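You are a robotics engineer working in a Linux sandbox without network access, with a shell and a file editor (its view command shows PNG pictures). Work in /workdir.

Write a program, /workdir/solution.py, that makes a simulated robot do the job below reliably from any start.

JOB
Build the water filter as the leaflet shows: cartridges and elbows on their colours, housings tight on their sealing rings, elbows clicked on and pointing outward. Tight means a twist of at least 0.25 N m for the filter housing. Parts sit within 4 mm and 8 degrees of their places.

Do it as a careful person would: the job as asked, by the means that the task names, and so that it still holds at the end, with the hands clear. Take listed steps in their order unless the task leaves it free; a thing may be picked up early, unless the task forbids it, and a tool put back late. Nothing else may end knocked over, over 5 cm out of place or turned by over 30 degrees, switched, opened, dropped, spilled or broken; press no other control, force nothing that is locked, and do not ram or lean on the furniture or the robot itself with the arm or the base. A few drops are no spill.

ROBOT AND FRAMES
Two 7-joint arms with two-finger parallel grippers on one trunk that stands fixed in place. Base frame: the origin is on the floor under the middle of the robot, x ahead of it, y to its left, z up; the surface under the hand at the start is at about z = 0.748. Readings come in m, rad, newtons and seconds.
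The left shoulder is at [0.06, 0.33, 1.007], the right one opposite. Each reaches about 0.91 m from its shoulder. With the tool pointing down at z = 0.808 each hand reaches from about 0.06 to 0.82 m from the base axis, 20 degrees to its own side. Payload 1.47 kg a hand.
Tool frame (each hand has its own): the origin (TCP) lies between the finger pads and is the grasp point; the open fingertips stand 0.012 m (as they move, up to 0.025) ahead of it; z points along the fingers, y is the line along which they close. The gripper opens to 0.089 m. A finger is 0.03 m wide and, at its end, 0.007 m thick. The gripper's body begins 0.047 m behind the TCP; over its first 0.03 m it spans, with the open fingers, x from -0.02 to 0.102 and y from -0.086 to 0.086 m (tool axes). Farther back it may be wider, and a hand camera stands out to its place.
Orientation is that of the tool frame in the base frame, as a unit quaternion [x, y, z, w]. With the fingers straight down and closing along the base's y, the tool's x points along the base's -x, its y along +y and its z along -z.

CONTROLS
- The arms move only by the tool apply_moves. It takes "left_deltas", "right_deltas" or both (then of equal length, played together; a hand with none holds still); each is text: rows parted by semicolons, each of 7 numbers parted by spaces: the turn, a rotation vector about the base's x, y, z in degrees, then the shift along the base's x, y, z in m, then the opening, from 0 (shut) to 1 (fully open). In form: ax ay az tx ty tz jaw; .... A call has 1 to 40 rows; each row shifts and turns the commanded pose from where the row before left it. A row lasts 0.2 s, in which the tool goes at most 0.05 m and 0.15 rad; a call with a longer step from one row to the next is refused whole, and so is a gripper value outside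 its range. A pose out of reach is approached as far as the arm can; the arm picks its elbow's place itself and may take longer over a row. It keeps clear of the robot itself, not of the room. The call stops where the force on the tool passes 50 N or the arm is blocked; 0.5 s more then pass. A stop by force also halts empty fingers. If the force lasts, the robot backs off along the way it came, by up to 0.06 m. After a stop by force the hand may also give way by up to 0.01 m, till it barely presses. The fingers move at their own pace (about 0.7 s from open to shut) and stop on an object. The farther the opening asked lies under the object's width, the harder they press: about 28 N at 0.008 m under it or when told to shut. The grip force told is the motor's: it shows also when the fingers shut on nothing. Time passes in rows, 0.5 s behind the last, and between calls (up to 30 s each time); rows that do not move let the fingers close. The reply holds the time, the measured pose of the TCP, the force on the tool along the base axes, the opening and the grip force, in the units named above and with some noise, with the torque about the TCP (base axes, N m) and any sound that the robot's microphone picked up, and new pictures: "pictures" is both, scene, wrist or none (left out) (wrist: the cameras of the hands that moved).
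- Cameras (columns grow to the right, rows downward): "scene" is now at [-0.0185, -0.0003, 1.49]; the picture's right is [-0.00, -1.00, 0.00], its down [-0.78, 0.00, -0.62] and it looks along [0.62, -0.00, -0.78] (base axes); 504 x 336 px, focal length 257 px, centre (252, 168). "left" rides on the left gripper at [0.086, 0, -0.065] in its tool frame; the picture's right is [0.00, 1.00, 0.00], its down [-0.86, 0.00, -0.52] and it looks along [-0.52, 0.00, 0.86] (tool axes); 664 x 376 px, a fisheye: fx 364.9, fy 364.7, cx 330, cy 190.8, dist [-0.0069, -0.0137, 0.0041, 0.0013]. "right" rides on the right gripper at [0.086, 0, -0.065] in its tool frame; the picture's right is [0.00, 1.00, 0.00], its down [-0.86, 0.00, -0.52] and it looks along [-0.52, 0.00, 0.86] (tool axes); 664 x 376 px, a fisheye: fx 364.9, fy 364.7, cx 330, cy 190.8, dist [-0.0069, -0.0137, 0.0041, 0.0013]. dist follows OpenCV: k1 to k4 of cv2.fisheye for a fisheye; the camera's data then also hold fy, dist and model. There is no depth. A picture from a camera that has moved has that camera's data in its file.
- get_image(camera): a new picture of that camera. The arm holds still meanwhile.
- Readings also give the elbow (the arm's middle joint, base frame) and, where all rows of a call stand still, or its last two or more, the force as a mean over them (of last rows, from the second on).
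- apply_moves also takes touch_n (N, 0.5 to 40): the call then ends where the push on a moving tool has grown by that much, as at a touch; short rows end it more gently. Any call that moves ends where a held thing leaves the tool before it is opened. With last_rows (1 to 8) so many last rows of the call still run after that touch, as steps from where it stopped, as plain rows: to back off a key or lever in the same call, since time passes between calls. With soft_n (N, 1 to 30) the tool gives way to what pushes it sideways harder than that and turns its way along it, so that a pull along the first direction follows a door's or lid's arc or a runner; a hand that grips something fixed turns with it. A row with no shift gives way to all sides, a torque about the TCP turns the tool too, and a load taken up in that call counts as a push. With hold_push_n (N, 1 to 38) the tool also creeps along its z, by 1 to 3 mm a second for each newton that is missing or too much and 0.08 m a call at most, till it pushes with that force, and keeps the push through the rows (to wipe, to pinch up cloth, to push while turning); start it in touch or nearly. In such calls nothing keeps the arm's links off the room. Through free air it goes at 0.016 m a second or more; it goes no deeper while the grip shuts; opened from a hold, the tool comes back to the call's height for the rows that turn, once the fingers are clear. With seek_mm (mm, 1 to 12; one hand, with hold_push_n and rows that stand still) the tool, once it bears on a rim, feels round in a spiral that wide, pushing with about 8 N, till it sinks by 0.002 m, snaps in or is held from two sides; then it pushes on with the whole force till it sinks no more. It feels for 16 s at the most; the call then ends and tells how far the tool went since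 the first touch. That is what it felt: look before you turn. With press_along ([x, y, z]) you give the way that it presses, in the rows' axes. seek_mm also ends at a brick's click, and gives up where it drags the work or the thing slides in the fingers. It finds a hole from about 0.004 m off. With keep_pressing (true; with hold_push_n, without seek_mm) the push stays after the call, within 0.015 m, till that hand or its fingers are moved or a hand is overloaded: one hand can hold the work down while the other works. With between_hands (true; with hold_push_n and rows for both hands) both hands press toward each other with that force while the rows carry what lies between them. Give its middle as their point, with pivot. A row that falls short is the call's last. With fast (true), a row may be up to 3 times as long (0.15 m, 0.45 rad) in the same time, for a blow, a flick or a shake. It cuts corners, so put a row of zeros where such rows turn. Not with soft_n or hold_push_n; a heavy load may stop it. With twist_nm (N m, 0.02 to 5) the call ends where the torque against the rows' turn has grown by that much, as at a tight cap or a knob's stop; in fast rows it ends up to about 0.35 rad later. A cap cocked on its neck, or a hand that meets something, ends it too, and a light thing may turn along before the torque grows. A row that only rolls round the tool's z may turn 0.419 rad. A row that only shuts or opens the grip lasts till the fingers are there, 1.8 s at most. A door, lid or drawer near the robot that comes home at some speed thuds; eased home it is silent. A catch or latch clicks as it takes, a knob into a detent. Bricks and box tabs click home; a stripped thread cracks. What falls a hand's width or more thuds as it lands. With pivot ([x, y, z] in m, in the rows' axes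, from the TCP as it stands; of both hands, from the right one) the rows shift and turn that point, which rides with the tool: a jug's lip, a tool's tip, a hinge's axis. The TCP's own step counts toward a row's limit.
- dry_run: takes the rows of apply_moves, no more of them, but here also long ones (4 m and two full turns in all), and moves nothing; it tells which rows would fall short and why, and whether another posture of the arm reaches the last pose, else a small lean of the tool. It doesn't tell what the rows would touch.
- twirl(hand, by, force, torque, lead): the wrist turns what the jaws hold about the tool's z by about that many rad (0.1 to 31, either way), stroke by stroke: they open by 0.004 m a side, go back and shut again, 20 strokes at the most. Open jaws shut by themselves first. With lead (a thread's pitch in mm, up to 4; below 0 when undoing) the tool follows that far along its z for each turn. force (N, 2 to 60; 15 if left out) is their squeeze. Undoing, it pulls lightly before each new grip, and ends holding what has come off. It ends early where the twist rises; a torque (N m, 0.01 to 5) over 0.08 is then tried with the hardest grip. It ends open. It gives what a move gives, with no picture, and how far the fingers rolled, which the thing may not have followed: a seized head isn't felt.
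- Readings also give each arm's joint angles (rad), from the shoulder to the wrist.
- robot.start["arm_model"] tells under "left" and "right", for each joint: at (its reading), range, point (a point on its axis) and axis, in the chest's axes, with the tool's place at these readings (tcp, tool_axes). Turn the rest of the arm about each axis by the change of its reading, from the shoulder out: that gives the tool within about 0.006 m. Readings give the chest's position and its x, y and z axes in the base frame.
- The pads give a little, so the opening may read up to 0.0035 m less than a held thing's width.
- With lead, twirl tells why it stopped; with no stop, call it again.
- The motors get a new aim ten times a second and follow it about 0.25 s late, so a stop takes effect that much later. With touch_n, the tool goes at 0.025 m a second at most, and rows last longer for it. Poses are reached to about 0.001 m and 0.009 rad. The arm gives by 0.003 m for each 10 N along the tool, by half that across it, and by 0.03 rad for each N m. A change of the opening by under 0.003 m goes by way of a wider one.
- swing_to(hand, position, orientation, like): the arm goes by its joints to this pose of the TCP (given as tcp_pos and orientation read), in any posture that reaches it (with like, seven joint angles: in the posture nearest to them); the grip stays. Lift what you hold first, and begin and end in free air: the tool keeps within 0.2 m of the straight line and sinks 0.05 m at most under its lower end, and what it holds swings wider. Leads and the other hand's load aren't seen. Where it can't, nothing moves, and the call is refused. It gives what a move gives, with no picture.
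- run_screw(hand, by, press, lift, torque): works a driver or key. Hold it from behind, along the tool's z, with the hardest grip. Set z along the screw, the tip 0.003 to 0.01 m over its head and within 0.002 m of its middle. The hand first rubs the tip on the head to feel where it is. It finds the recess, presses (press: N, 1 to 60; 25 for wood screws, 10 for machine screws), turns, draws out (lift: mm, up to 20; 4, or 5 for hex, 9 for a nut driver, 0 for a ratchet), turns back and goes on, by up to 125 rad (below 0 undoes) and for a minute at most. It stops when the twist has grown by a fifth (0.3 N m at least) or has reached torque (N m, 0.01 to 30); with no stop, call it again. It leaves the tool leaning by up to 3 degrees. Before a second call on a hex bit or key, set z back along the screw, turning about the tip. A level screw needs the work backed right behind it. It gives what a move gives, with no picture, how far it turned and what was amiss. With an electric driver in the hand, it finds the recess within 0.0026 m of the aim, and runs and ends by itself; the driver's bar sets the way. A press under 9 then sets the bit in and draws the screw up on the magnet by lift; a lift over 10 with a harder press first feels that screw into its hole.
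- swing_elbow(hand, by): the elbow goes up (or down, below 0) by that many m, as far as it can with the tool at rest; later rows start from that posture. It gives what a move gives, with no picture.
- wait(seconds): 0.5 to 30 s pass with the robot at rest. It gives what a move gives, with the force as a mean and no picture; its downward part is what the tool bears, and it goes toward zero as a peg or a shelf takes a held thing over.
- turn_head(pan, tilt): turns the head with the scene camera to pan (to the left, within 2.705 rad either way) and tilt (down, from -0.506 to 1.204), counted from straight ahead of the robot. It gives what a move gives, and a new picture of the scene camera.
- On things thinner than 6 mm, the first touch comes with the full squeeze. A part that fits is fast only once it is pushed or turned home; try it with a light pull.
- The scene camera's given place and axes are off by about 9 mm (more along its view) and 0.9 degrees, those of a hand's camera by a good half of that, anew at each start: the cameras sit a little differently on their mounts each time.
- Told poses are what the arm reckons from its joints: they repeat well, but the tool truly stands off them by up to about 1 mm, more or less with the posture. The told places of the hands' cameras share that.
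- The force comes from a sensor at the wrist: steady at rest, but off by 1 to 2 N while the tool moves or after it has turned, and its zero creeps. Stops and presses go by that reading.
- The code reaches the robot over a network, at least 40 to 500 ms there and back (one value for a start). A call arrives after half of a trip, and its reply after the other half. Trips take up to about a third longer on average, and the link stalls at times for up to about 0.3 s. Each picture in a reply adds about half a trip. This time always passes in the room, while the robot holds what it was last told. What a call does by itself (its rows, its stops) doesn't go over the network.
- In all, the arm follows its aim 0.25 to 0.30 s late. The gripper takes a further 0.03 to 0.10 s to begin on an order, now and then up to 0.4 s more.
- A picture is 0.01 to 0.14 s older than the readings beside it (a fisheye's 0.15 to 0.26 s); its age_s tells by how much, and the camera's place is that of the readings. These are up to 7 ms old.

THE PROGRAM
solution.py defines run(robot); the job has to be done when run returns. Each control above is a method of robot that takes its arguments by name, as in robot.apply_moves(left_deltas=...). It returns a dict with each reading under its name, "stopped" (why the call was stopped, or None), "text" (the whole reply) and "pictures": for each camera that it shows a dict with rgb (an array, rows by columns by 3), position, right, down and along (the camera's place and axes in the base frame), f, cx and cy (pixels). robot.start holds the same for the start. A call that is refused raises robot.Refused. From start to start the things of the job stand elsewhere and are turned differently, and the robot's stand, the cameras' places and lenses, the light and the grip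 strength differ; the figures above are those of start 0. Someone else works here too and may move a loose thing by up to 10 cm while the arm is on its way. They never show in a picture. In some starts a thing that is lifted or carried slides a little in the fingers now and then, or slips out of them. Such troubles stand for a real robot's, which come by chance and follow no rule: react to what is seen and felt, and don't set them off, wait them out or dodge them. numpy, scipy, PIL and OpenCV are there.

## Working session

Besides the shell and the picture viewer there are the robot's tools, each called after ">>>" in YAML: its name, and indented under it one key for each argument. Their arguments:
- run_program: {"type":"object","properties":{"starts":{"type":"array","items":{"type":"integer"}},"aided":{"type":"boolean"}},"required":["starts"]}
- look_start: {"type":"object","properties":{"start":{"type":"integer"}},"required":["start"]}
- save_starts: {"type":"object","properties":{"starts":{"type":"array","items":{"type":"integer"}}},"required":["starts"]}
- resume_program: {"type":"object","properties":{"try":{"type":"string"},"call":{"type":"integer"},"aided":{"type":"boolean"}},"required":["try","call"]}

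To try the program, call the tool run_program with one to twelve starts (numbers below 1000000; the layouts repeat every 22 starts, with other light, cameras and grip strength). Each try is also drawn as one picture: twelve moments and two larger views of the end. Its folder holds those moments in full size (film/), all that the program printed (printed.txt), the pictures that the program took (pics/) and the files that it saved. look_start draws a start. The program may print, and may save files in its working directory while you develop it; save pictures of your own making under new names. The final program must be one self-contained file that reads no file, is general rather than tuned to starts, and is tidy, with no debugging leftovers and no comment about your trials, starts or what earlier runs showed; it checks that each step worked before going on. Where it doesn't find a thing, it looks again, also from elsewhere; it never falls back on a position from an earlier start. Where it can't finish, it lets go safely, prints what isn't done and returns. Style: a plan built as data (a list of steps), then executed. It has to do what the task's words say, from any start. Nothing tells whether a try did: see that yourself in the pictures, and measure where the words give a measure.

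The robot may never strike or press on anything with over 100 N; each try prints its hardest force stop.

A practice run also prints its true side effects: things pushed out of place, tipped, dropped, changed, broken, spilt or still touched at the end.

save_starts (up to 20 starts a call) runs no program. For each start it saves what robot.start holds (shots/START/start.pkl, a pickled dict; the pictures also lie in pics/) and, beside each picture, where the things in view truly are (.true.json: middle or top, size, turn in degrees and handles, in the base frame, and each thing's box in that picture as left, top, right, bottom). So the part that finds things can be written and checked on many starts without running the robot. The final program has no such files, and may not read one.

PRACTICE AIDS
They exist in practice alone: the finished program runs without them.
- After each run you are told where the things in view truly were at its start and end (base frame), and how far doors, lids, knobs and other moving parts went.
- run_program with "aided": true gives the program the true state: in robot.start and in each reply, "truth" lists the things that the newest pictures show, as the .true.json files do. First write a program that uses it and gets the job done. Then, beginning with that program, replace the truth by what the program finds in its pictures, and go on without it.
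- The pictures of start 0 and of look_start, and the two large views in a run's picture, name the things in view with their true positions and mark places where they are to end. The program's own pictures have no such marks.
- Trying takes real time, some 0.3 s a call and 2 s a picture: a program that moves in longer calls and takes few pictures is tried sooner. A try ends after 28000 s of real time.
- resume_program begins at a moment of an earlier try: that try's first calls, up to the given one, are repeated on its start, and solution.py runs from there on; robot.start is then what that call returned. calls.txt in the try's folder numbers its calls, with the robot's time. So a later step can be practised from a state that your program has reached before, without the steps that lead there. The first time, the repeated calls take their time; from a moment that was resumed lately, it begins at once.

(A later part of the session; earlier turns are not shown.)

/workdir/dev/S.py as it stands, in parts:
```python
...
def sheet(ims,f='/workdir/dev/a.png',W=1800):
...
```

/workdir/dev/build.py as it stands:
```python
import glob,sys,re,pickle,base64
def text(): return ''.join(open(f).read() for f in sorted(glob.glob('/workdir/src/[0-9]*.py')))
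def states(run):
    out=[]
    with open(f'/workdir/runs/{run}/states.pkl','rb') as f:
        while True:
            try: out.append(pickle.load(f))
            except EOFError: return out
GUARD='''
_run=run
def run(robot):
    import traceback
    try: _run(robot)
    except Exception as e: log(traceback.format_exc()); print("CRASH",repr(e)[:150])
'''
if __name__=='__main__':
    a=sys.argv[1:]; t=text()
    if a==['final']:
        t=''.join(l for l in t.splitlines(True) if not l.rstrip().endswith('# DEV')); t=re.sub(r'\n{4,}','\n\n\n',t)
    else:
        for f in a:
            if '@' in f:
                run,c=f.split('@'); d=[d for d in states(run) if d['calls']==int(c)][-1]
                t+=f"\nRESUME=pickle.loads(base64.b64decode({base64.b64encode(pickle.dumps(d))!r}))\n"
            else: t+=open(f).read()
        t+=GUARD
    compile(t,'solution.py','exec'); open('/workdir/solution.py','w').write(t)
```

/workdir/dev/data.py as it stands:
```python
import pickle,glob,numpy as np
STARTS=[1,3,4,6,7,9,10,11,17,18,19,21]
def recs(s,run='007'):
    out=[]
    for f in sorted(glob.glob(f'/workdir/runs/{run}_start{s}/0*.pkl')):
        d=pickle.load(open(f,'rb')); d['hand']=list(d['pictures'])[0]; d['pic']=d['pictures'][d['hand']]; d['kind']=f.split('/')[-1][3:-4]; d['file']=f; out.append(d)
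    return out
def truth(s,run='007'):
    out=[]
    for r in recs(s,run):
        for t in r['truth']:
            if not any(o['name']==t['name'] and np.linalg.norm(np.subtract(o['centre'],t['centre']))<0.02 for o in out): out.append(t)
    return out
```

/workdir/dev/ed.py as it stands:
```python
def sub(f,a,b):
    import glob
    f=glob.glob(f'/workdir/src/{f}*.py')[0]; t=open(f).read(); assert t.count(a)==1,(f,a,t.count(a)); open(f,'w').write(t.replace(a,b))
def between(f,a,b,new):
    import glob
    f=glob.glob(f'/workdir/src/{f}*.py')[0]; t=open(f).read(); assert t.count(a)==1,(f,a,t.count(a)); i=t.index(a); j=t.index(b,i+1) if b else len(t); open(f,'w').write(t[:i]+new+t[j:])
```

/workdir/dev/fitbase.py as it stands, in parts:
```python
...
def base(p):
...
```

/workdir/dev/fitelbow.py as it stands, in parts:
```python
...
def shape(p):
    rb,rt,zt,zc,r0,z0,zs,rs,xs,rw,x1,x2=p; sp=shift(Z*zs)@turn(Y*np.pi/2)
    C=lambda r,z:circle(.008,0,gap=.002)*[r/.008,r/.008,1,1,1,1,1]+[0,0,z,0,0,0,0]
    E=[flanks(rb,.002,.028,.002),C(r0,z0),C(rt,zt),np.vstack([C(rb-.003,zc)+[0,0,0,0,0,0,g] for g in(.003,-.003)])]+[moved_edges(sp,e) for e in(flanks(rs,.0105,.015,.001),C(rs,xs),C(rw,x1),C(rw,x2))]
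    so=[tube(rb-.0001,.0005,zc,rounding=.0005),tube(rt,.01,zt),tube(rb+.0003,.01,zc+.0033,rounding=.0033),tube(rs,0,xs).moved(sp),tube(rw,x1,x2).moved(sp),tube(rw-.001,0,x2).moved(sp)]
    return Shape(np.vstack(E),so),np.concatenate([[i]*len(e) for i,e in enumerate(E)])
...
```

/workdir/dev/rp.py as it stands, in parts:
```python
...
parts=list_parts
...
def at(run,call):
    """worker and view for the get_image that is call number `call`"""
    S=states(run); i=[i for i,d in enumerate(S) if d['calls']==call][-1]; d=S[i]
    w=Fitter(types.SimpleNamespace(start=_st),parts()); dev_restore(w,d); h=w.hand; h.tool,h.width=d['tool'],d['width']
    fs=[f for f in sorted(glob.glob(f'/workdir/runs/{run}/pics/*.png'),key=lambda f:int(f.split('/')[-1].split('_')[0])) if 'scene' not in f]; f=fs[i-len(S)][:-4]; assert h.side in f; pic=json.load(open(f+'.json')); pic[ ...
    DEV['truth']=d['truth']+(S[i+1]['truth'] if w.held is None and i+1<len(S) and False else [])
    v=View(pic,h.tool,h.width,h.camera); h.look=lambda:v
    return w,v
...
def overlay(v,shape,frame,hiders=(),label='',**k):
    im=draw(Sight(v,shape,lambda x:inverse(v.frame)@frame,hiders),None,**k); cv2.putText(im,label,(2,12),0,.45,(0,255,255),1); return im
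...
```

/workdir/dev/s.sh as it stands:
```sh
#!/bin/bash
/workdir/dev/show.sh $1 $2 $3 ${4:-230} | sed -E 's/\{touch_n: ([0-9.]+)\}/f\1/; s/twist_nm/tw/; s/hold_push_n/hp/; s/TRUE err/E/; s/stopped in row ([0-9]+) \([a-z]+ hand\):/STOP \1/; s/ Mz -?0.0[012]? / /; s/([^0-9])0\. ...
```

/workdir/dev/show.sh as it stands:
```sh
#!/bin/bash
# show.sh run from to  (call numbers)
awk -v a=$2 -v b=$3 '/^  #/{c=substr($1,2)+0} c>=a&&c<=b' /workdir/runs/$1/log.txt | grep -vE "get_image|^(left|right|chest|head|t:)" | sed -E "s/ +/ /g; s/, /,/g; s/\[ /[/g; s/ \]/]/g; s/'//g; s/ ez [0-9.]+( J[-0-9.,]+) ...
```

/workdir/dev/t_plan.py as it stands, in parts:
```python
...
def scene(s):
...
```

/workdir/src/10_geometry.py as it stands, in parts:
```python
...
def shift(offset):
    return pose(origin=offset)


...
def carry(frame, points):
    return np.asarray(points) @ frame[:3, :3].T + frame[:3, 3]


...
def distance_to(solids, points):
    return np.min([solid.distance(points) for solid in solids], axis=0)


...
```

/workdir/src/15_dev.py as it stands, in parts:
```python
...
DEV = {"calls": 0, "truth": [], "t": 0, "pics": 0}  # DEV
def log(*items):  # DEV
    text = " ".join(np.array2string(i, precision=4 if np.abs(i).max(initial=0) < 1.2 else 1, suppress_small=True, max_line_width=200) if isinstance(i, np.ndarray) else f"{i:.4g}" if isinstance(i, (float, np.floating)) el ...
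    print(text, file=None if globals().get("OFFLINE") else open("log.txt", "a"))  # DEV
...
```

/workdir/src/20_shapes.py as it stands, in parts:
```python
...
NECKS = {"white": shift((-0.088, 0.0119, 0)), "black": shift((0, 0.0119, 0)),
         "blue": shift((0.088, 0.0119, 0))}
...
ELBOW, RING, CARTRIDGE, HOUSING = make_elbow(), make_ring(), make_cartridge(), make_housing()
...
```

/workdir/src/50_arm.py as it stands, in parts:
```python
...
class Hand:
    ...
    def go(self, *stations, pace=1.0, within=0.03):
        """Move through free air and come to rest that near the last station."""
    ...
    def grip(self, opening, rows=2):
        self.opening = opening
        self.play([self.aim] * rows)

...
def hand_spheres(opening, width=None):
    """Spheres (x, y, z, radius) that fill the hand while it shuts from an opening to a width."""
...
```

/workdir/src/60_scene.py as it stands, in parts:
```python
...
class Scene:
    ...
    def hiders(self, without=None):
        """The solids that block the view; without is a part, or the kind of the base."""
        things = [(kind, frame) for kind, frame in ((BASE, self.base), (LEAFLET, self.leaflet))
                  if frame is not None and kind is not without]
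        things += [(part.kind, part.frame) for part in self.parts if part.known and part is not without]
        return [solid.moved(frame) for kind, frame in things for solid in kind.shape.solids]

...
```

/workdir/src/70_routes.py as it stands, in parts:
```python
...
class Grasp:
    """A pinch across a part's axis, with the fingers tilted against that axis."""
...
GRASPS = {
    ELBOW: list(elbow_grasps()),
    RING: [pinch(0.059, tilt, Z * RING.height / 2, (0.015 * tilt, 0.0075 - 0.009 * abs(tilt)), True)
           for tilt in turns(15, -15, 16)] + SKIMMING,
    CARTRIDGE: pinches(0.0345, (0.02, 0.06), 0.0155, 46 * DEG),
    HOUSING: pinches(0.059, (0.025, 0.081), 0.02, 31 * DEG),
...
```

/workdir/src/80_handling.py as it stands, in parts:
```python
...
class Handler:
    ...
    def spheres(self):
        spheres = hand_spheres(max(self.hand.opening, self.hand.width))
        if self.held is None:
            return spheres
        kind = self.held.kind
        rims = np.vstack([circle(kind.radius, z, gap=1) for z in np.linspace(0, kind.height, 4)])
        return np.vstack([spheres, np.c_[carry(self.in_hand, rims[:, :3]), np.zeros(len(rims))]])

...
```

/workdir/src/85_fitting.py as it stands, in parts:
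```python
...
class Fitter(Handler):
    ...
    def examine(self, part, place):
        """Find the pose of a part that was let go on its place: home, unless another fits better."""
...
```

>>> resume_program:
  try: "031_start39"
  call: 67
  aided: true

```text
start 39: the program ran to its end; ended at 485 s after 89 calls; force stops 0; side effects: none; picture: runs/032_start39/film.png
truly, at the start (base frame, m): filter base middle [0.67, -0.06, 0.79], turned -90.0 degrees; sealing ring middle [0.525, 0.03, 0.77], turned -90.0 degrees; white filter cartridge middle [0.76, -0.133, 0.8], turned -103.0 degrees; sealing ring middle [0.525, -0.06, 0.77], turned -90.0 degrees; black filter cartridge middle [0.56, 0.181, 0.8], turned -143.0 degrees; sealing ring middle [0.525, -0.15, 0.77], turned -90.0 degrees; blue filter cartridge middle [0.662, 0.199, 0.8], turned -30.0 degrees; filter housing middle [0.418, -0.117, 0.797], turned 119.0 degrees; filter housing middle [0.639, -0.46, 0.777], turned 5.0 degrees; filter housing middle [0.82, -0.344, 0.777], turned -91.0 degrees; red elbow connector middle [0.701, -0.268, 0.776], turned -22.0 degrees; blue elbow connector middle [0.418, -0.015, 0.764], turned 177.0 degrees; green draining board middle [0.62, -0.06, 0.758], turned -90.0 degrees
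truly, at the end (base frame, m): filter base middle [0.67, -0.06, 0.79], turned -90.0 degrees; sealing ring middle [0.525, 0.03, 0.77], turned -90.0 degrees; white filter cartridge middle [0.76, -0.133, 0.8], turned -103.0 degrees; sealing ring middle [0.525, -0.06, 0.77], turned -90.0 degrees; black filter cartridge middle [0.56, 0.181, 0.8], turned -143.0 degrees; sealing ring middle [0.523, -0.151, 0.77], turned -88.0 degrees; blue filter cartridge middle [0.662, 0.199, 0.8], turned -30.0 degrees; filter housing middle [0.418, -0.117, 0.797], turned 119.0 degrees; filter housing middle [0.639, -0.46, 0.777], turned 5.0 degrees; filter housing middle [0.82, -0.344, 0.777], turned -91.0 degrees; red elbow connector middle [0.652, 0.092, 0.816], turned -90.0 degrees; blue elbow connector middle [0.652, -0.211, 0.815], turned -90.0 degrees
click on the blue elbow at the blue spigot: the blue elbow did not let the fingers get round it
click on the blue elbow at the blue spigot: the blue elbow did not let the fingers get round it
click on the blue elbow at the blue spigot: the blue elbow did not let the fingers get round it
click on the blue elbow at the blue spigot: the blue elbow did not let the fingers get round it
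click on the blue elbow at the blue spigot: the blue elbow was not made out between the fingers
The water filter is built.
```

```bash
cd /workdir; dev/s.sh 032_start39 60 135 150 | grep -v "^review" | head -90
```

```text
 #68 r n8 p [.5142,-.2555,.9875] F [-.2,-.3,1.1] Mz .04 w .0887 .2 T[.591,-.159,.769] 90/41
 #70 r n11 p [.515,-.1157,.9883] F [-.2,-.3,1.2] Mz .03 w .0887 0 T[.591,-.159,.769] 90/41
found blue elbow .597 [.577 -.149 .769] [.649 -.760 -.000] False E [-.6 -.7 -.1] at [.591,-.159,.769] tilt 90/90.0 yaw 41.0
leg blue elbow right tilt 90 w .02 cost 4.656 3.198 14.91 to [.348 .04 .758] [.5 .866 0.] False
 #72 r n20 p [.5841,-.1581,.8311] F [-.4,-.6,1.1] w .0296 0 T[.591,-.159,.769] 90/41
confirm blue elbow .730 [.087 .156 .529] [-.9 1.5 .4] E [-.5 -.5 .3] at [.591,-.159,.769] tilt 90/90.3 yaw 41.0
 #74 r n11 f5 p [.5863,-.1561,.797] F [.0,.5,1.4] w .0296 .3 TOUCH 10 T[.592,-.158,.771] 91/41
 #75 r n7 p [.5866,-.1561,.8419] F [.1,-.5,.2] w .0296 0 T[.591,-.159,.769] 90/40
SETBACK the blue elbow did not let the fingers get round it
 #76 r n17 p [.4656,-.2566,.9879] F [.4,.5,-.5] Mz -.04 w .0887 .1 T[.591,-.159,.769] 90/40
 #78 r n11 p [.4654,-.116,.9879] F [.4,.2,.2] w .0887 .1 T[.591,-.159,.769] 90/40
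found blue elbow .594 [.577 -.15 .769] [.646 -.763 -.004] False E [-.1 -1.2 .2] at [.591,-.159,.769] tilt 90/90.2 yaw 40.0
leg blue elbow right tilt 180 w .033 cost 5.482 3.357 15.89 to [.348 .04 .758] [.5 .866 0.] False
 #80 r n19 p [.5837,-.1668,.8316] F [-.1,.2,.2] w .0432 .1 T[.591,-.159,.769] 90/40
confirm blue elbow .685 [-.383 .872 .633] [-3.8 4.6 -.1] E [-.6 -.4 .4] at [.591,-.159,.769] tilt 90/90.3 yaw 40.0
 #82 r n11 f5 p [.5844,-.1652,.7937] F [-1.2,-.2,-.4] w .0432 .1 TOUCH 10 T[.591,-.159,.769] 90/40
 #83 r n6 p [.5845,-.1651,.8388] F [.0,-.2,-.3] w .0432 .1 T[.591,-.159,.769] 90/40
SETBACK the blue elbow did not let the fingers get round it
 #84 r n17 p [.5041,-.2114,.9883] F [.6,.1,-.3] w .0887 0 T[.591,-.159,.769] 90/40
 #86 r n11 p [.5039,-.0719,.9876] F [.2,.4,-.5] Mz -.04 w .0887 0 T[.591,-.159,.769] 90/40
found blue elbow .541 [.577 -.150 .770] [.654 -.755 .007] False E [-5.7 -6. 1.] at [.591,-.159,.769] tilt 90/89.6 yaw 40.0
leg blue elbow left tilt 90 w .02 cost 5.364 2.815 15.5 to [.404 .232 .758] [.5 .866 0.] False
 #88 r n17 p [.2994,-.4202,1.0502] F [.0,-.2,.2] w .0887 .1 T[.591,-.159,.769] 90/40
 #89 l n23 p [.5846,-.1584,.8329] F [.1,-.5,.6] w .0304 0 T[.591,-.159,.769] 90/40
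confirm blue elbow .553 [.6 2.3 .3] [2.9 -2.9 -.7] E [-5.2 -3.8 .9] at [.591,-.159,.769] tilt 90/89.9 yaw 40.0
 #91 l n11 f5 p [.5871,-.1575,.796] F [-.4,.2,.8] w .0304 0 TOUCH 10 T[.593,-.158,.772] 94/40
 #92 l n6 p [.584,-.1598,.8413] F [.1,-.1,-.1] w .0304 .2 T[.592,-.158,.769] 90/38
SETBACK the blue elbow did not let the fingers get round it
 #93 l n23 p [.2993,.4202,1.0495] F [-.1,-.2,-.1] w .0304 .1 T[.652,.092,.816] 1/-90
 #94 r n14 p [.4933,-.219,.9878] F [.2,.2,-.2] w .0887 .1 T[.592,-.158,.769] 90/38
 #96 r n11 p [.4928,-.0793,.9875] F [.6,.0,-.2] w .0887 0 T[.592,-.158,.769] 90/38
found blue elbow .534 [.578 -.148 .769] [.619 -.784 .012] False E [-.7 -1. .7] at [.592,-.158,.769] tilt 90/89.3 yaw 38.0
leg blue elbow right tilt 90 w .02 cost 5.212 3.948 16.21 to [.348 .04 .758] [.5 .866 0.] False
 #98 r n20 p [.5764,-.164,.8336] F [.0,-.2,-.1] w .0296 .1 T[.592,-.158,.769] 90/38
confirm blue elbow .687 [.439 .309 1.122] [-5.5 8. -.3] E [-.3 -.8 1.1] at [.592,-.158,.769] tilt 90/89.9 yaw 38.0
 #100 r n11 f5 p [.5874,-.1571,.798] F [.4,.5,1.2] w .0296 0 TOUCH 10 T[.594,-.158,.772] 96/39
 #101 r n7 p [.5857,-.1574,.8427] F [.3,.1,-.2] w .0296 .1 T[.592,-.158,.769] 90/37
SETBACK the blue elbow did not let the fingers get round it
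 #102 r n17 p [.4911,-.21,.9869] F [.5,.3,-.5] Mz -.03 w .0887 .1 T[.592,-.158,.769] 90/37
 #104 r n11 p [.4904,-.0699,.9878] F [.1,.4,.3] Mz -.03 w .0887 0 T[.592,-.158,.769] 90/37
found bluish elbow .584 [.578 -.148 .771] [.611 -.790 -.030] True E [-6.2 -5.3 1.] at [.592,-.158,.769] tilt 90/91.8 yaw 37.0
leg blue elbow right tilt 90 w .02 cost 6.227 2.394 15.97 to [.348 .04 .758] [.5 .866 0.] False
 #106 r n21 p [.5812,-.1496,.8321] F [-.2,.2,-.2] w .0296 .1 T[.592,-.158,.769] 90/37
confirm blue elbow .528 [.444 .676 -.161] [-1.1 .5 -1.9] E [-6.3 -4.9 1.1] at [.592,-.158,.769] tilt 90/91.2 yaw 37.0
 #108 r n11 f5 p [.5823,-.1496,.7874] F [.1,-.1,.0] w .0296 0 T[.592,-.158,.769] 90/35
 #109 r n2 p [.5822,-.1497,.7873] F [.2,-.1,.0] w .0196 27.5 T[.592,-.158,.77] 90/36
 #110 r n31 p [.3505,.0429,.8002] F [.3,-.2,.1] w .0196 27.6 T[.354,.058,.783] 89/150
 #111 r n3 p [.3492,.0431,.799] F [.2,.3,-.5] w .0196 28.1 T[.353,.058,.782] 89/151
inspect blue elbow .399 [.911 .668 -1.041] [3.4 1.4 -.2] E [6.5 -4.1 1.] at [.353,.058,.782] tilt 89/88.6 yaw 151.0
inspect blue elbow .438 [.9 -5.9 0.] [-19.5 1.4 .1] E [6.5 -4.2 2.4] at [.353,.058,.782] tilt 89/88.6 yaw 151.0
SETBACK the blue elbow was not made out between the fingers
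 #113 r n23 p [.3506,.0409,.7992] F [-.1,.0,.1] w .0192 28.1 T[.365,.045,.782] 89/90
 #114 r n32 f2.5 p [.3511,.0405,.7745] F [.3,.1,.1] w .0192 27.6 TOUCH 19 T[.365,.045,.757] 89/90
 #115 r n7 p [.3511,.0405,.7745] F [.4,.1,-.2] w .0236 .1 T[.365,.044,.757] 90/91
 #116 r n2 p [.3511,.0405,.7746] F [.6,-.1,.0] w .0296 .1 T[.365,.044,.757] 90/91
 #117 r n7 p [.351,.0406,.8194] F [.5,.0,.0] w .0296 0 T[.365,.044,.757] 90/91
 #118 r n13 p [.2804,-.0552,.9876] F [1.0,.3,-.1] Mz -.03 w .0887 .1 T[.365,.044,.757] 90/91
 #120 r n11 p [.2802,.0853,.9876] F [.6,.0,.0] w .0887 0 T[.365,.044,.757] 90/91
found blue elbow .524 [.348 .041 .757] [.999 .026 .006] False E [.2 .9 -.7] at [.365,.044,.757] tilt 90/89.6 yaw 91.0
leg blue elbow left tilt 60 w .028 cost 2.297 .936 6.652 to [.348 .04 .748] [0. 0. 1.] False
 #122 r n19 p [.2994,-.4197,1.0497] F [.2,-.1,.2] w .0887 0 T[.365,.044,.757] 90/91
 #123 l n21 p [.377,.0487,.8218] F [-.1,-.1,-.2] Mz .03 w .0384 .1 T[.365,.044,.757] 90/91
confirm blue elbow .716 [-.2 .7 1.3] [3.9 .6 -1.5] E [.1 1.3 .7] at [.365,.044,.757] tilt 90/90.2 yaw 91.0
 #125 l n11 f5 p [.3776,.0455,.779] F [-.1,-.2,.1] w .0384 .1 T[.365,.044,.757] 90/91
 #126 l n2 p [.3775,.0455,.779] F [.1,-.2,.1] w .0275 27.7 T[.365,.045,.757] 90/90
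 #127 l n30 p [.3474,.0622,.8018] F [.2,.3,-.2] Mz -.08 w .0275 27.5 T[.351,.041,.789] 1/-2
 #128 l n3 p [.3489,.0609,.8017] F [.2,.4,-.1] Mz -.08 w .0275 28.3 T[.352,.039,.789] 0/-2
inspect blue elbow .739 [-.247 -.693 -.896] [-.808 .082 1.111] E [-.1 1.7 .6] at [.352,.039,.789] tilt 0/.3 yaw -2.0
 #130 l n5 p [.348,.06,.7844] F [.3,.3,-.1] Mz -.1 w .0275 27.2 T[.351,.038,.772] 0/-1
 #131 l n21 f2.5 p [.3482,.0592,.7774] F [.1,.2,.3] w .0275 27.7 TOUCH 7 T[.352,.038,.765] 0/-1
 #132 l n2 p [.3483,.0603,.7773] F [-.2,.0,-.1] w .0372 0 T[.351,.038,.764] 0/-1
 #133 l n6 p [.3486,.0611,.822] F [-.1,.1,-.4] w .0372 .1 T[.351,.038,.764] 0/-1
leg blue elbow right tilt 0 w .02 cost .387 1.026 1.413 to [.651 -.208 .806] [0. 0. 1.] True
 #134 l n23 p [.3001,.4202,1.0492] F [-.2,-.4,.0] Mz .03 w .0372 0 T[.351,.038,.764] 0/-1
 #135 r n22 p [.3468,.0386,.8274] F [.4,-.1,-.5] w .0296 0 T[.351,.038,.764] 0/-1
```

```bash
cd /workdir/dev; export OMP_NUM_THREADS=1 OPENBLAS_NUM_THREADS=1; cat > e1.py <<'E'
from ed import *
between('70','''    return [Grasp(grasp.tool @ shift((aside''','''

def backed''','''    grasps = [Grasp(grasp.tool @ shift((aside, 0, -back * kind.radius)), grasp.width, False,
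                    grasp.cost + 2 + 100 * abs(aside) + 3 * back)
              for grasp in grasps for aside in (-0.008, 0, 0.008) for back in (0, 0.25)]
    return [grasp for grasp in grasps for spheres in [hand_spheres(grasp.width)]
            if np.min(distance_to(kind.shape.solids, carry(grasp.tool, spheres[:, :3]))
                      - spheres[:, 3]) > -0.003]
''')
E
python e1.py; python t_awk.py | sort; cat > q.py <<'E'
from rp import *
for k in (ELBOW,CARTRIDGE,HOUSING):
    for w in set(g.width for g in GRASPS[k]):
        s=hand_spheres(w); print(k.name,w,min(np.min(distance_to(k.shape.solids,carry(g.tool,s[:,:3]))-s[:,3]) for g in GRASPS[k] if g.width==w))
E
python q.py
```

```text
[('blue elbow', 1798, [0.46, 0.95]), ('ring', 48, [0.9, 0.96]), ('black cartridge', 126, [0.75, 1.0]), ('housing', 114, [0.93, 0.98])]
blue elbow w [0.736, 0.04, 0.776] b [-101.0, 66.0, -20.0] axis [0.0, 0.0, 1.0]
blue elbow w [0.836, 0.216, 0.764] b [-277.0, 165.0, -32.0] axis [0.0, 0.0, 1.0]
blue elbow w [0.836, 0.217, 0.758] b [-278.0, 166.0, -38.0] axis [-0.1, 1.0, 0.0]
blue elbow w [0.852, -0.224, 0.765] b [162.0, 183.0, -32.0] axis [0.0, 0.0, -1.0]
housing w [0.756, 0.051, 0.789] b [-111.0, 85.0, -7.0] axis [1.0, 0.0, 0.0]
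elbow 0.02 -9.99999999999994e-05
elbow 0.028 -0.0030950906535538118
cartridge 0.0345 -0.00025000000000000196
housing 0.059 9.999999999999766e-05
```

```bash
cd /workdir; cat > dev/x13.py <<'E'
_bring=Fitter.bring; _done=set(); _rng=None
def bring(self,part,place):
    global _rng
    _bring(self,part,place)
    _rng=_rng or np.random.default_rng(int(abs(self.scene.base[1,3])*1e5))
    if DEV["step"] not in _done and DEV["step"] in (0,1,2,3,4,5,6,9):
        _done.add(DEV["step"]); h=self.hand
        off=np.r_[_rng.uniform(-.035,.005),_rng.uniform(-.03,.03),0.005]*(_rng.random()<.75)
        log("TESTDROP",off)
        h.go(shift(off)@h.aim); w=h.opening; h.grip(h.width+.012); h.go(shift(Z*.04)@h.aim,within=.1); h.grip(w)
Fitter.bring=bring
E
python dev/build.py dev/x13.py; (cd dev; python mock.py 3 | tail -3)
```

```text
===== withdraw
  #364 t880 r n20  p [0.3, -0.42, 1.05] F [0.0, 0.0, 0.0] M [0.0, 0.0, 0.0] w 0.03 0 ez 1.28 J1.1,-0.6,-0.4,2.1,-0.2,1.6,-2.4  {'arm_model': {'left': {'at': [0.69324, -0.21276, -0.23475, 2.12337, -0.05219, 1.22644, -2.66006], 'range': [[-3.05433, 3.05433], [-2.02458, 2.05949], [-3.05433, 3.05433], [-0.05236, 3.15905], [-3.05433, 3.05433], [-1.65806, 3.10669], [-3.05433, 3.05433]], 'point': [[0.06, 0.33, 0.0], [0.06, 0.33, 0.0], [0.0124, 0.3695, 0.2864], [0.0586, 0.347, 0.2972], [0.3694, 0.1893, 0.2542], [0.3694, 0.1893, 0.2542], [0.4367, 0.1541, 0.1571]], 'axis': [[0.0, 0.0, -1.0], [0.639, 0.7692, 0.0], [0.1624, -0.1349, -0.9775], [0.4467, 0.8933, -0.0491], [-0.8341, 0.4357, 0.3382], [0.4629, 0.8864, 0.0], [0.0006, -0.0003, 1.0]], 'slides': [False, False, False, False, False, False, False], 'tcp': [0.4366, 0.1542, 0.0073], 'tool_axes': [[-1.0, -0.0003, 0.0006], [-0.0003, 1.0, 0.0003], [-0.0006, 0.0003, -1.0]]}, 'right': {'at': [1.09502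, -0.58538, -0.42464, 2.09021, -0.23021, 1.59488, -2.41257], 'range': [[-3.05433, 3.05433], [-2.02458, 2.05949], [-3.05433, 3.05433], [-0.05236, 3.15905], [-3.05433, 3.05433], [-1.65806, 3.10669], [-3.05433, 3.05433]], 'point': [[0.06, -0.33, 0.0], [0.06, -0.33, 0.0], [-0.0142, -0.4739, 0.2442], [0.0233, -0.4484, 0.2706], [0.2891, -0.2346, 0.3541], [0.2891, -0.2346, 0.3541], [0.3458, -0.184, 0.257]], 'axis': [[0.0, 0.0, 1.0], [-0.8889, 0.4581, 0.0], [-0.2531, -0.4911, 0.8335], [-0.6527, 0.7226, 0.2276], [0.7456, 0.666, 0.0233], [-0.6662, 0.7458, -0.0006], [-0.0002, -0.001, -1.0]], 'slides': [False, False, False, False, False, False, False], 'tcp': [0.3457, -0.1842, 0.1072], 'tool_axes': [[-1.0, -0.0001, 0.0002], [-0.0001, 1.0, -0.001], [-0.0002, -0.001, -1.0]]}}} 
The water filter is built.
```

>>> run_program:
  starts: [37,40,43]
  aided: true

```text
start 37: the program ran to its end; ended at 1926 s after 603 calls; force stops 0; side effects: none; picture: runs/033_start37/film.png
truly, at the start (base frame, m): filter base middle [0.669, 0.018, 0.79], turned -91.0 degrees; sealing ring middle [0.526, 0.11, 0.77], turned -91.0 degrees; white filter cartridge middle [0.424, 0.1, 0.788], turned -16.0 degrees; sealing ring middle [0.524, 0.02, 0.77], turned -91.0 degrees; black filter cartridge middle [0.647, 0.291, 0.8], turned -48.0 degrees; sealing ring middle [0.523, -0.07, 0.77], turned -91.0 degrees; blue filter cartridge middle [0.479, 0.277, 0.8], turned -23.0 degrees; filter housing middle [0.534, -0.369, 0.777], turned -178.0 degrees; filter housing middle [0.723, -0.299, 0.809], turned -4.0 degrees; filter housing middle [0.646, -0.213, 0.809], turned 179.0 degrees; red elbow connector middle [0.467, -0.192, 0.776], turned -60.0 degrees; blue elbow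 connector middle [0.575, 0.321, 0.776], turned -120.0 degrees; green draining board middle [0.619, 0.018, 0.758], turned -91.0 degrees
truly, at the end (base frame, m): filter base middle [0.677, 0.019, 0.79], turned -88.0 degrees; sealing ring middle [0.686, 0.107, 0.798], turned -151.0 degrees; white filter cartridge middle [0.686, 0.107, 0.836], turned -94.0 degrees; sealing ring middle [0.689, 0.02, 0.798], turned -119.0 degrees; black filter cartridge middle [0.688, 0.02, 0.836], turned -97.0 degrees; sealing ring middle [0.692, -0.068, 0.798], turned -19.0 degrees; blue filter cartridge middle [0.691, -0.068, 0.836], turned -112.0 degrees; filter housing middle [0.686, 0.108, 0.85], turned -92.0 degrees; filter housing middle [0.692, -0.068, 0.85], turned -28.0 degrees; filter housing middle [0.689, 0.02, 0.85], turned -122.0 degrees; red elbow connector middle [0.654, 0.17, 0.816], turned -88.0 degrees; blue elbow connector middle [0.664, -0.133, 0.816], turned -88.0 degrees
click on the red elbow at the red spigot: the red elbow is no longer between the fingers
click on the blue elbow at the blue spigot: the blue elbow is no longer between the fingers
click on the blue elbow at the blue spigot: the blue elbow was not seen where it was expected
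click on the blue elbow at the blue spigot: the blue elbow was not seen where it was expected
click on the blue elbow at the blue spigot: the blue elbow was not seen where it was expected
click on the blue elbow at the blue spigot: the blue elbow was not seen where it was expected
click on the blue elbow at the blue spigot: the blue elbow was not seen where it was expected
click on the blue elbow at the blue spigot: the blue elbow did not let the fingers get round it
click on the blue elbow at the blue spigot: the blue elbow did not let the fingers get round it
slip on the ring at the white neck: the ring is no longer between the fingers
slip on the ring at the white neck: the ring was not seen where it was expected
slip on the ring at the black neck: the ring is no longer between the fingers
slip on the ring at the blue neck: the ring is no longer between the fingers
slip on the white cartridge at the white neck: the white cartridge is no longer between the fingers
slip on the white cartridge at the white neck: the white cartridge was not seen where it was expected
slip on the white cartridge at the white neck: the white cartridge was not seen where it was expected
slip on the white cartridge at the white neck: the white cartridge was not seen where it was expected
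slip on the white cartridge at the white neck: the white cartridge stood otherwise than thought
slip on the white cartridge at the white neck: the white cartridge was not seen where it was expected
slip on the white cartridge at the white neck: the white cartridge was not seen where it was expected
slip on the white cartridge at the white neck: the white cartridge was not seen where it was expected
slip on the black cartridge at the black neck: the black cartridge is no longer between the fingers
screw on the housing at the white neck: the housing is no longer between the fingers
screw on the housing at the white neck: the housing did not have its width between the fingers
screw on the housing at the white neck: the housing was not seen where it was expected
The water filter is built.

start 40: the program ran to its end; ended at 1898 s after 587 calls; force stops 0; side effects: none; picture: runs/033_start40/film.png
truly, at the start (base frame, m): filter base middle [0.716, 0.173, 0.79], turned -91.0 degrees; sealing ring middle [0.572, 0.265, 0.77], turned -91.0 degrees; white filter cartridge middle [0.465, 0.224, 0.788], turned -39.0 degrees; sealing ring middle [0.571, 0.175, 0.77], turned -91.0 degrees; black filter cartridge middle [0.563, 0.495, 0.8], turned -149.0 degrees; sealing ring middle [0.57, 0.085, 0.77], turned -91.0 degrees; blue filter cartridge middle [0.652, 0.475, 0.8], turned -173.0 degrees; filter housing middle [0.568, -0.149, 0.809], turned 173.0 degrees; filter housing middle [0.523, -0.05, 0.809], turned -129.0 degrees; filter housing middle [0.696, -0.083, 0.809], turned 102.0 degrees; red elbow connector middle [0.692, -0.237, 0.764], turned -69.0 degrees; blue elbow connector middle [0.835, 0.436, 0.764], turned -61.0 degrees;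 green draining board middle [0.666, 0.174, 0.758], turned -91.0 degrees
truly, at the end (base frame, m): filter base middle [0.716, 0.173, 0.79], turned -91.0 degrees; sealing ring middle [0.729, 0.261, 0.798], turned -58.0 degrees; white filter cartridge middle [0.729, 0.26, 0.836], turned -63.0 degrees; black filter cartridge middle [0.623, 0.131, 0.778], turned 169.0 degrees; sealing ring middle [0.727, 0.085, 0.798], turned -24.0 degrees; blue filter cartridge middle [0.726, 0.085, 0.836], turned 175.0 degrees; filter housing middle [1.057, 0.362, 0.777], turned 166.0 degrees; filter housing middle [0.728, 0.173, 0.85], turned -56.0 degrees; filter housing middle [0.727, 0.085, 0.85], turned 71.0 degrees; red elbow connector middle [0.7, 0.325, 0.816], turned -91.0 degrees; blue elbow connector middle [0.696, 0.022, 0.816], turned -91.0 degrees
ge at the white neck: the white cartridge did not have its width between the fingers
slip on the white cartridge at the white neck: the white cartridge was not seen where it was expected
slip on the white cartridge at the white neck: the white cartridge did not have its width between the fingers
slip on the black cartridge at the black neck: the black cartridge is no longer between the fingers
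slip on the black cartridge at the black neck: the black cartridge did not have its width between the fingers
slip on the black cartridge at the black neck: the black cartridge did not have its width between the fingers
slip on the black cartridge at the black neck: the black cartridge stood otherwise than thought
slip on the black cartridge at the black neck: the black cartridge did not have its width between the fingers
slip on the black cartridge at the black neck: the black cartridge did not have its width between the fingers
slip on the black cartridge at the black neck: the black cartridge was not seen where it was expected
slip on the black cartridge at the black neck: the black cartridge stood otherwise than thought
slip on the white cartridge at the white neck: the white cartridge stood otherwise than thought
slip on the black cartridge at the black neck: the black cartridge did not have its width between the fingers
slip on the black cartridge at the black neck: the black cartridge stood otherwise than thought
slip on the black cartridge at the black neck: the black cartridge did not have its width between the fingers
slip on the black cartridge at the black neck: the black cartridge did not have its width between the fingers
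slip on the black cartridge at the black neck: the black cartridge did not have its width between the fingers
screw on the housing at the white neck: the housing is no longer between the fingers
screw on the housing at the white neck: the housing was not seen where it was expected
screw on the housing at the white neck: the housing stood otherwise than thought
screw on the housing at the white neck: the housing did not have its width between the fingers
screw on the housing at the white neck: the housing stood otherwise than thought
screw on the housing at the white neck: the housing did not have its width between the fingers
screw on the housing at the white neck: the housing cannot be gripped where it is
screw on the housing at the white neck: the housing cannot be gripped where it is
Not done: screw on the housing at the white neck

start 43: the program ran to its end; ended at 1956 s after 640 calls; force stops 0; side effects: none; picture: runs/033_start43/film.png
truly, at the start (base frame, m): filter base middle [0.681, 0.085, 0.79], turned 85.0 degrees; sealing ring middle [0.542, 0.157, 0.77], turned -90.0 degrees; white filter cartridge middle [0.757, 0.299, 0.8], turned -58.0 degrees; sealing ring middle [0.542, 0.067, 0.77], turned -90.0 degrees; black filter cartridge middle [0.412, 0.275, 0.766], turned -85.0 degrees; sealing ring middle [0.542, -0.023, 0.77], turned -90.0 degrees; blue filter cartridge middle [0.765, 0.363, 0.8], turned 27.0 degrees; filter housing middle [0.489, -0.212, 0.809], turned 33.0 degrees; filter housing middle [0.618, -0.245, 0.809], turned 129.0 degrees; filter housing middle [0.62, -0.141, 0.809], turned 25.0 degrees; red elbow connector middle [0.42, 0.115, 0.764], turned 43.0 degrees; blue elbow connector middle [0.512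, 0.218, 0.776], turned -174.0 degrees; green draining board middle [0.637, 0.067, 0.758], turned -90.0 degrees
truly, at the end (base frame, m): filter base middle [0.674, 0.083, 0.79], turned 84.0 degrees; sealing ring middle [0.671, 0.172, 0.798], turned 86.0 degrees; white filter cartridge middle [0.653, -0.003, 0.836], turned -52.0 degrees; sealing ring middle [0.662, 0.085, 0.798], turned -166.0 degrees; black filter cartridge middle [0.662, 0.085, 0.836], turned 115.0 degrees; sealing ring middle [0.653, -0.003, 0.798], turned 24.0 degrees; blue filter cartridge middle [0.672, 0.172, 0.836], turned 70.0 degrees; filter housing middle [0.653, -0.003, 0.85], turned 110.0 degrees; filter housing middle [0.662, 0.084, 0.85], turned 179.0 degrees; filter housing middle [0.672, 0.172, 0.85], turned 24.0 degrees; red elbow connector middle [0.676, -0.069, 0.816], turned 83.0 degrees; blue elbow connector middle [0.708, 0.232, 0.816], turned 84.0 degrees
 where it was expected
click on the blue elbow at the blue spigot: the blue elbow was not seen where it was expected
click on the blue elbow at the blue spigot: the blue elbow did not have its width between the fingers
slip on the ring at the white neck: the ring is no longer between the fingers
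slip on the ring at the black neck: the ring is no longer between the fingers
slip on the ring at the blue neck: the ring is no longer between the fingers
slip on the white cartridge at the white neck: the white cartridge is no longer between the fingers
slip on the white cartridge at the white neck: the white cartridge stood otherwise than thought
slip on the white cartridge at the white neck: the white cartridge stood otherwise than thought
slip on the white cartridge at the white neck: the white cartridge did not have its width between the fingers
slip on the white cartridge at the white neck: the white cartridge was not seen where it was expected
slip on the white cartridge at the white neck: the white cartridge was not seen where it was expected
slip on the white cartridge at the white neck: the white cartridge was not seen where it was expected
slip on the white cartridge at the white neck: the white cartridge did not have its width between the fingers
slip on the black cartridge at the black neck: the black cartridge is no longer between the fingers
slip on the black cartridge at the black neck: the black cartridge was not seen where it was expected
slip on the black cartridge at the black neck: the black cartridge stood otherwise than thought
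slip on the black cartridge at the black neck: the black cartridge did not have its width between the fingers
slip on the black cartridge at the black neck: the black cartridge stood otherwise than thought
slip on the black cartridge at the black neck: the black cartridge did not have its width between the fingers
slip on the black cartridge at the black neck: the black cartridge was not seen where it was expected
slip on the black cartridge at the black neck: the black cartridge was not seen where it was expected
slip on the white cartridge at the white neck: the white cartridge was not seen where it was expected
slip on the white cartridge at the white neck: the white cartridge was not seen where it was expected
slip on the black cartridge at the black neck: the black cartridge stood otherwise than thought
screw on the housing at the white neck: the housing is no longer between the fingers
The water filter is built.
```

```bash
cd /workdir; cat > dev/e.sh <<'E'
#!/bin/bash
# events only
awk '/^  #/{c=substr($1,2)+0; next} c>='$2' && c<='$3' && /^(found|confirm|VERIFY|SETBACK|TESTDROP|=====)/{print c, $0}' /workdir/runs/$1/log.txt | sed -E 's/([0-9]\.[0-9]{3})[0-9]+/\1/g; s/([^0-9])0\.([0-9])/\1.\2/g; s/ +/ /g; s/\[ /[/g; s/, /,/g; s/TRUE err/E/; s/cartridge/c/; s/SETBACK the [a-z]+ /SB /; s/ yaw.*//; s/^([0-9]+ confirm [a-z ]+ [.0-9]+) \[[^]]*\] \[[^]]*\]/\1/; s/^([0-9]+ VERIFY [a-z ]+ [.0-9]+ [.0-9]+ \[[^]]*\]) \[[^]]*\]/\1/' | cut -c1-${4:-150}
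E
chmod +x dev/e.sh; dev/e.sh 033_start40 150 400
```

```text
150 VERIFY ring .830 0 [.295 .449 .989] E [.1 -.6 1.2] at [.729,.261,.798] tilt 0/.2
150 ===== slip on the ring at the black neck
152 confirm ring .860 E [.2 -.6 1.8] at [.571,.175,.77] tilt 0/.4
157 TESTDROP [-.018 .024 .005 ]
161 SB is no longer between the fingers
164 VERIFY ring .098 .102 [-.066 -.301 -.202] E [18.6 -25.4 -11.6] at [.709,.198,.81] tilt 25/.1
168 found dark line ring .803 [.709 .197 .809 ] [-.245 .337 .908] True E [-.2 -.2 1.1] at [.709,.198,.81] tilt 25/24.7
170 confirm ring .792 E [.1 -.2 1.9] at [.709,.198,.81] tilt 25/24.4
188 VERIFY ring .755 0 [.4 0. 1.2] E [.6 -1. 1.7] at [.727,.173,.798] tilt 0/.2
188 ===== slip on the ring at the blue neck
190 confirm ring .853 E [.1 -.7 1.7] at [.57,.085,.77] tilt 0/.1
195 TESTDROP [-.008 -.028 .005 ]
199 SB is no longer between the fingers
202 VERIFY ring .081 .095 [-.344 .000 -.102 ] E [10.3 27.6 -11.3] at [.717,.057,.81] tilt 26/.0
206 found dark line ring .867 [.717 .057 .808] [-.172 -.384 .906] True E [0. -.6 .8] at [.717,.057,.81] tilt 26/24.9
208 confirm ring .835 E [.2 -.4 1.9] at [.717,.057,.81] tilt 26/25.1
225 VERIFY ring .742 0 [-.6 .1 1.2] E [-0. .4 1.3] at [.727,.085,.798] tilt 0/.1
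225 ===== slip on the white c at the white neck
227 confirm white c .844 E [-.1 -0. .6] at [.465,.224,.788] tilt 0/.1
230 TESTDROP [-.011 -.026 .005 ]
234 SB c is no longer between the fingers
237 VERIFY white c .247 .636 [-6.7 -1.3 17.5] E [118.6 55.5 74.4] at [.619,.211,.778] tilt 90/15.5
239 confirm white c .642 E [123.4 50.4 74.1] at [.619,.211,.778] tilt 90/16.7
239 SB c stood otherwise than thought
241 confirm white c .667 E [124.3 52.2 74.3] at [.619,.211,.778] tilt 90/18.3
245 SB c did not have its width between the fingers
247 VERIFY white c .281 .642 [2.2 3.3 20.9] E [117.5 40.6 79.1] at [.619,.211,.778] tilt 90/12.2
249 confirm white c .329 E [122.3 39.7 78.7] at [.619,.211,.778] tilt 90/12.6
249 SB c was not seen where it was expected
251 VERIFY white c .291 .798 [4.4 -4.9 14.8] E [117.5 56.6 71. ] at [.619,.211,.778] tilt 90/24.5
253 confirm white c .621 E [122.5 60.1 69.9] at [.619,.211,.778] tilt 90/23.7
257 SB c did not have its width between the fingers
259 VERIFY white c .271 .660 [1.1 3.3 17.6] E [117.1 40.9 75.7] at [.619,.211,.778] tilt 90/13.0
261 confirm white c .673 E [117.2 39.1 75.5] at [.619,.211,.778] tilt 90/14.5
265 SB c did not have its width between the fingers
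267 VERIFY white c .218 .684 [-.2 3.3 18.1] E [116.3 59. 76.1] at [.619,.211,.778] tilt 90/13.8
269 confirm white c .353 E [120.4 58.1 75.3] at [.619,.211,.778] tilt 90/16.1
269 SB c was not seen where it was expected
271 VERIFY white c .293 .821 [9.3 -8.8 1.4] E [111.8 53.3 56.7] at [.619,.211,.778] tilt 90/24.6
273 confirm white c .666 E [117.2 57. 56.3] at [.619,.211,.778] tilt 90/23.7
277 SB c did not have its width between the fingers
277 ===== slip on the black c at the black neck
281 found grey c .78 [.618 .171 .778] [.018 .999 -.003] False E [-.3 .1 .4] at [.619,.211,.778] tilt 90/90.2
283 confirm black c .922 E [.3 -.2 1. ] at [.563,.495,.8] tilt 0/.3
286 TESTDROP [-.015 -.028 .005 ]
290 SB c is no longer between the fingers
293 VERIFY black c .256 .649 [-2.5 .9 15. ] E [114.5 45.6 72.2] at [.623,.131,.778] tilt 90/13.1
295 confirm black c .660 E [116.4 45.2 72.3] at [.623,.131,.778] tilt 90/14.5
299 SB c did not have its width between the fingers
301 VERIFY black c .290 .643 [-9.1 -1.8 5.4] E [111.1 40.7 61.6] at [.623,.131,.778] tilt 90/19.4
303 confirm black c .618 E [114.5 37.8 61.3] at [.623,.131,.778] tilt 90/20.8
307 SB c did not have its width between the fingers
309 VERIFY black c .223 .828 [-8. 7.1 0. ] E [113.8 37.3 56.6] at [.623,.131,.778] tilt 90/18.9
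311 confirm black c .676 E [113.5 27.9 55.7] at [.623,.131,.778] tilt 90/19.3
311 SB c stood otherwise than thought
313 confirm black c .641 E [112.3 28.8 55.8] at [.623,.131,.778] tilt 90/19.3
317 SB c did not have its width between the fingers
319 VERIFY black c .281 .697 [-.4 -12.8 2.5] E [108.3 40.7 57.2] at [.623,.131,.778] tilt 90/24.8
321 confirm black c .760 E [108. 42. 55.1] at [.623,.131,.778] tilt 90/24.7
325 SB c did not have its width between the fingers
327 VERIFY black c .607 .830 [5.4 -10. 2.8] E [103. 43.5 59.6] at [.623,.131,.778] tilt 90/16.5
329 confirm black c .288 E [112.3 -38.1 59.6] at [.621,.218,.778] tilt 90/15.7
329 SB c was not seen where it was expected
331 VERIFY black c .606 .844 [6.7 -9.7 2.7] E [102.9 42.9 59.3] at [.623,.131,.778] tilt 90/16.9
333 confirm black c .609 E [112.9 -39. 59.5] at [.621,.218,.778] tilt 90/17.3
333 SB c stood otherwise than thought
333 ===== slip on the blue c at the blue neck
335 confirm blue c .931 E [.1 -.2 1. ] at [.652,.475,.8] tilt 0/.3
346 VERIFY blue c .824 0 [-.501 .015 .999] E [-.5 .2 1.1] at [.727,.085,.836] tilt 0/.2
346 ===== screw on the housing at the blue neck
348 confirm housing .709 E [-.1 .3 .5] at [.696,-.083,.809] tilt 0/.4
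```

```bash
cd /workdir/dev; export OMP_NUM_THREADS=1 OPENBLAS_NUM_THREADS=1; cat > q.py <<'E'
from rp import *
ims=[]
for run,c,i,n in (('033_start40',271,2,'white'),('033_start40',327,3,'black'),('033_start40',346,4,'blue'),('033_start40',237,2,'white')):
    w,v=at(run,c); p=w.scene.parts[i]
    w.examine(p,NECKS[n])
    ims.append(overlay(v,p.kind.shape,p.frame,w.scene.hiders(p),sc=1,crop=False))
sheet(ims,W=1400)
E
python q.py | cut -c1-100
```

```text
sight base 0.9159 [ 0.2873 -0.1027  0.5129] [-0.0847 -0.1682  0.0007] TRUE err [ 1.1 -0.1  0.5] [0.7
VERIFY white cartridge 0.2934 0.8214 [ 9.3 -8.8  1.4] [-15.8 -18.9   0.1] TRUE err [111.8  53.3  56.
sight base 0.8864 [ 0.1072 -0.4054 -0.1119] [-0.0771 -0.1396 -0.0739] TRUE err [ 0.6 -0.5 -0.1] [0.7
VERIFY black cartridge 0.6072 0.8301 [  5.4 -10.    2.8] [-12.4 -10.9  -0. ] TRUE err [103.   43.5  
sight base 0.7652 [-0.2922 -0.0832 -0.0335] [0.2124 0.0862 0.0497] TRUE err [ 0.3 -0.2 -0. ] [0.715,
VERIFY blue cartridge 0.8243 0 [-0.5014  0.0157  0.9993] [-0.0763 -0.1362  0.0486] TRUE err [-0.5  0
sight base 0.8903 [-0.4696  0.0391 -0.0159] [-0.0754 -0.0933  0.0319] TRUE err [ 0.5  0.  -0. ] [0.7
VERIFY white cartridge 0.2475 0.6362 [-6.7 -1.3 17.5] [-15.5   1.6  -0. ] TRUE err [118.6  55.5  74.
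```

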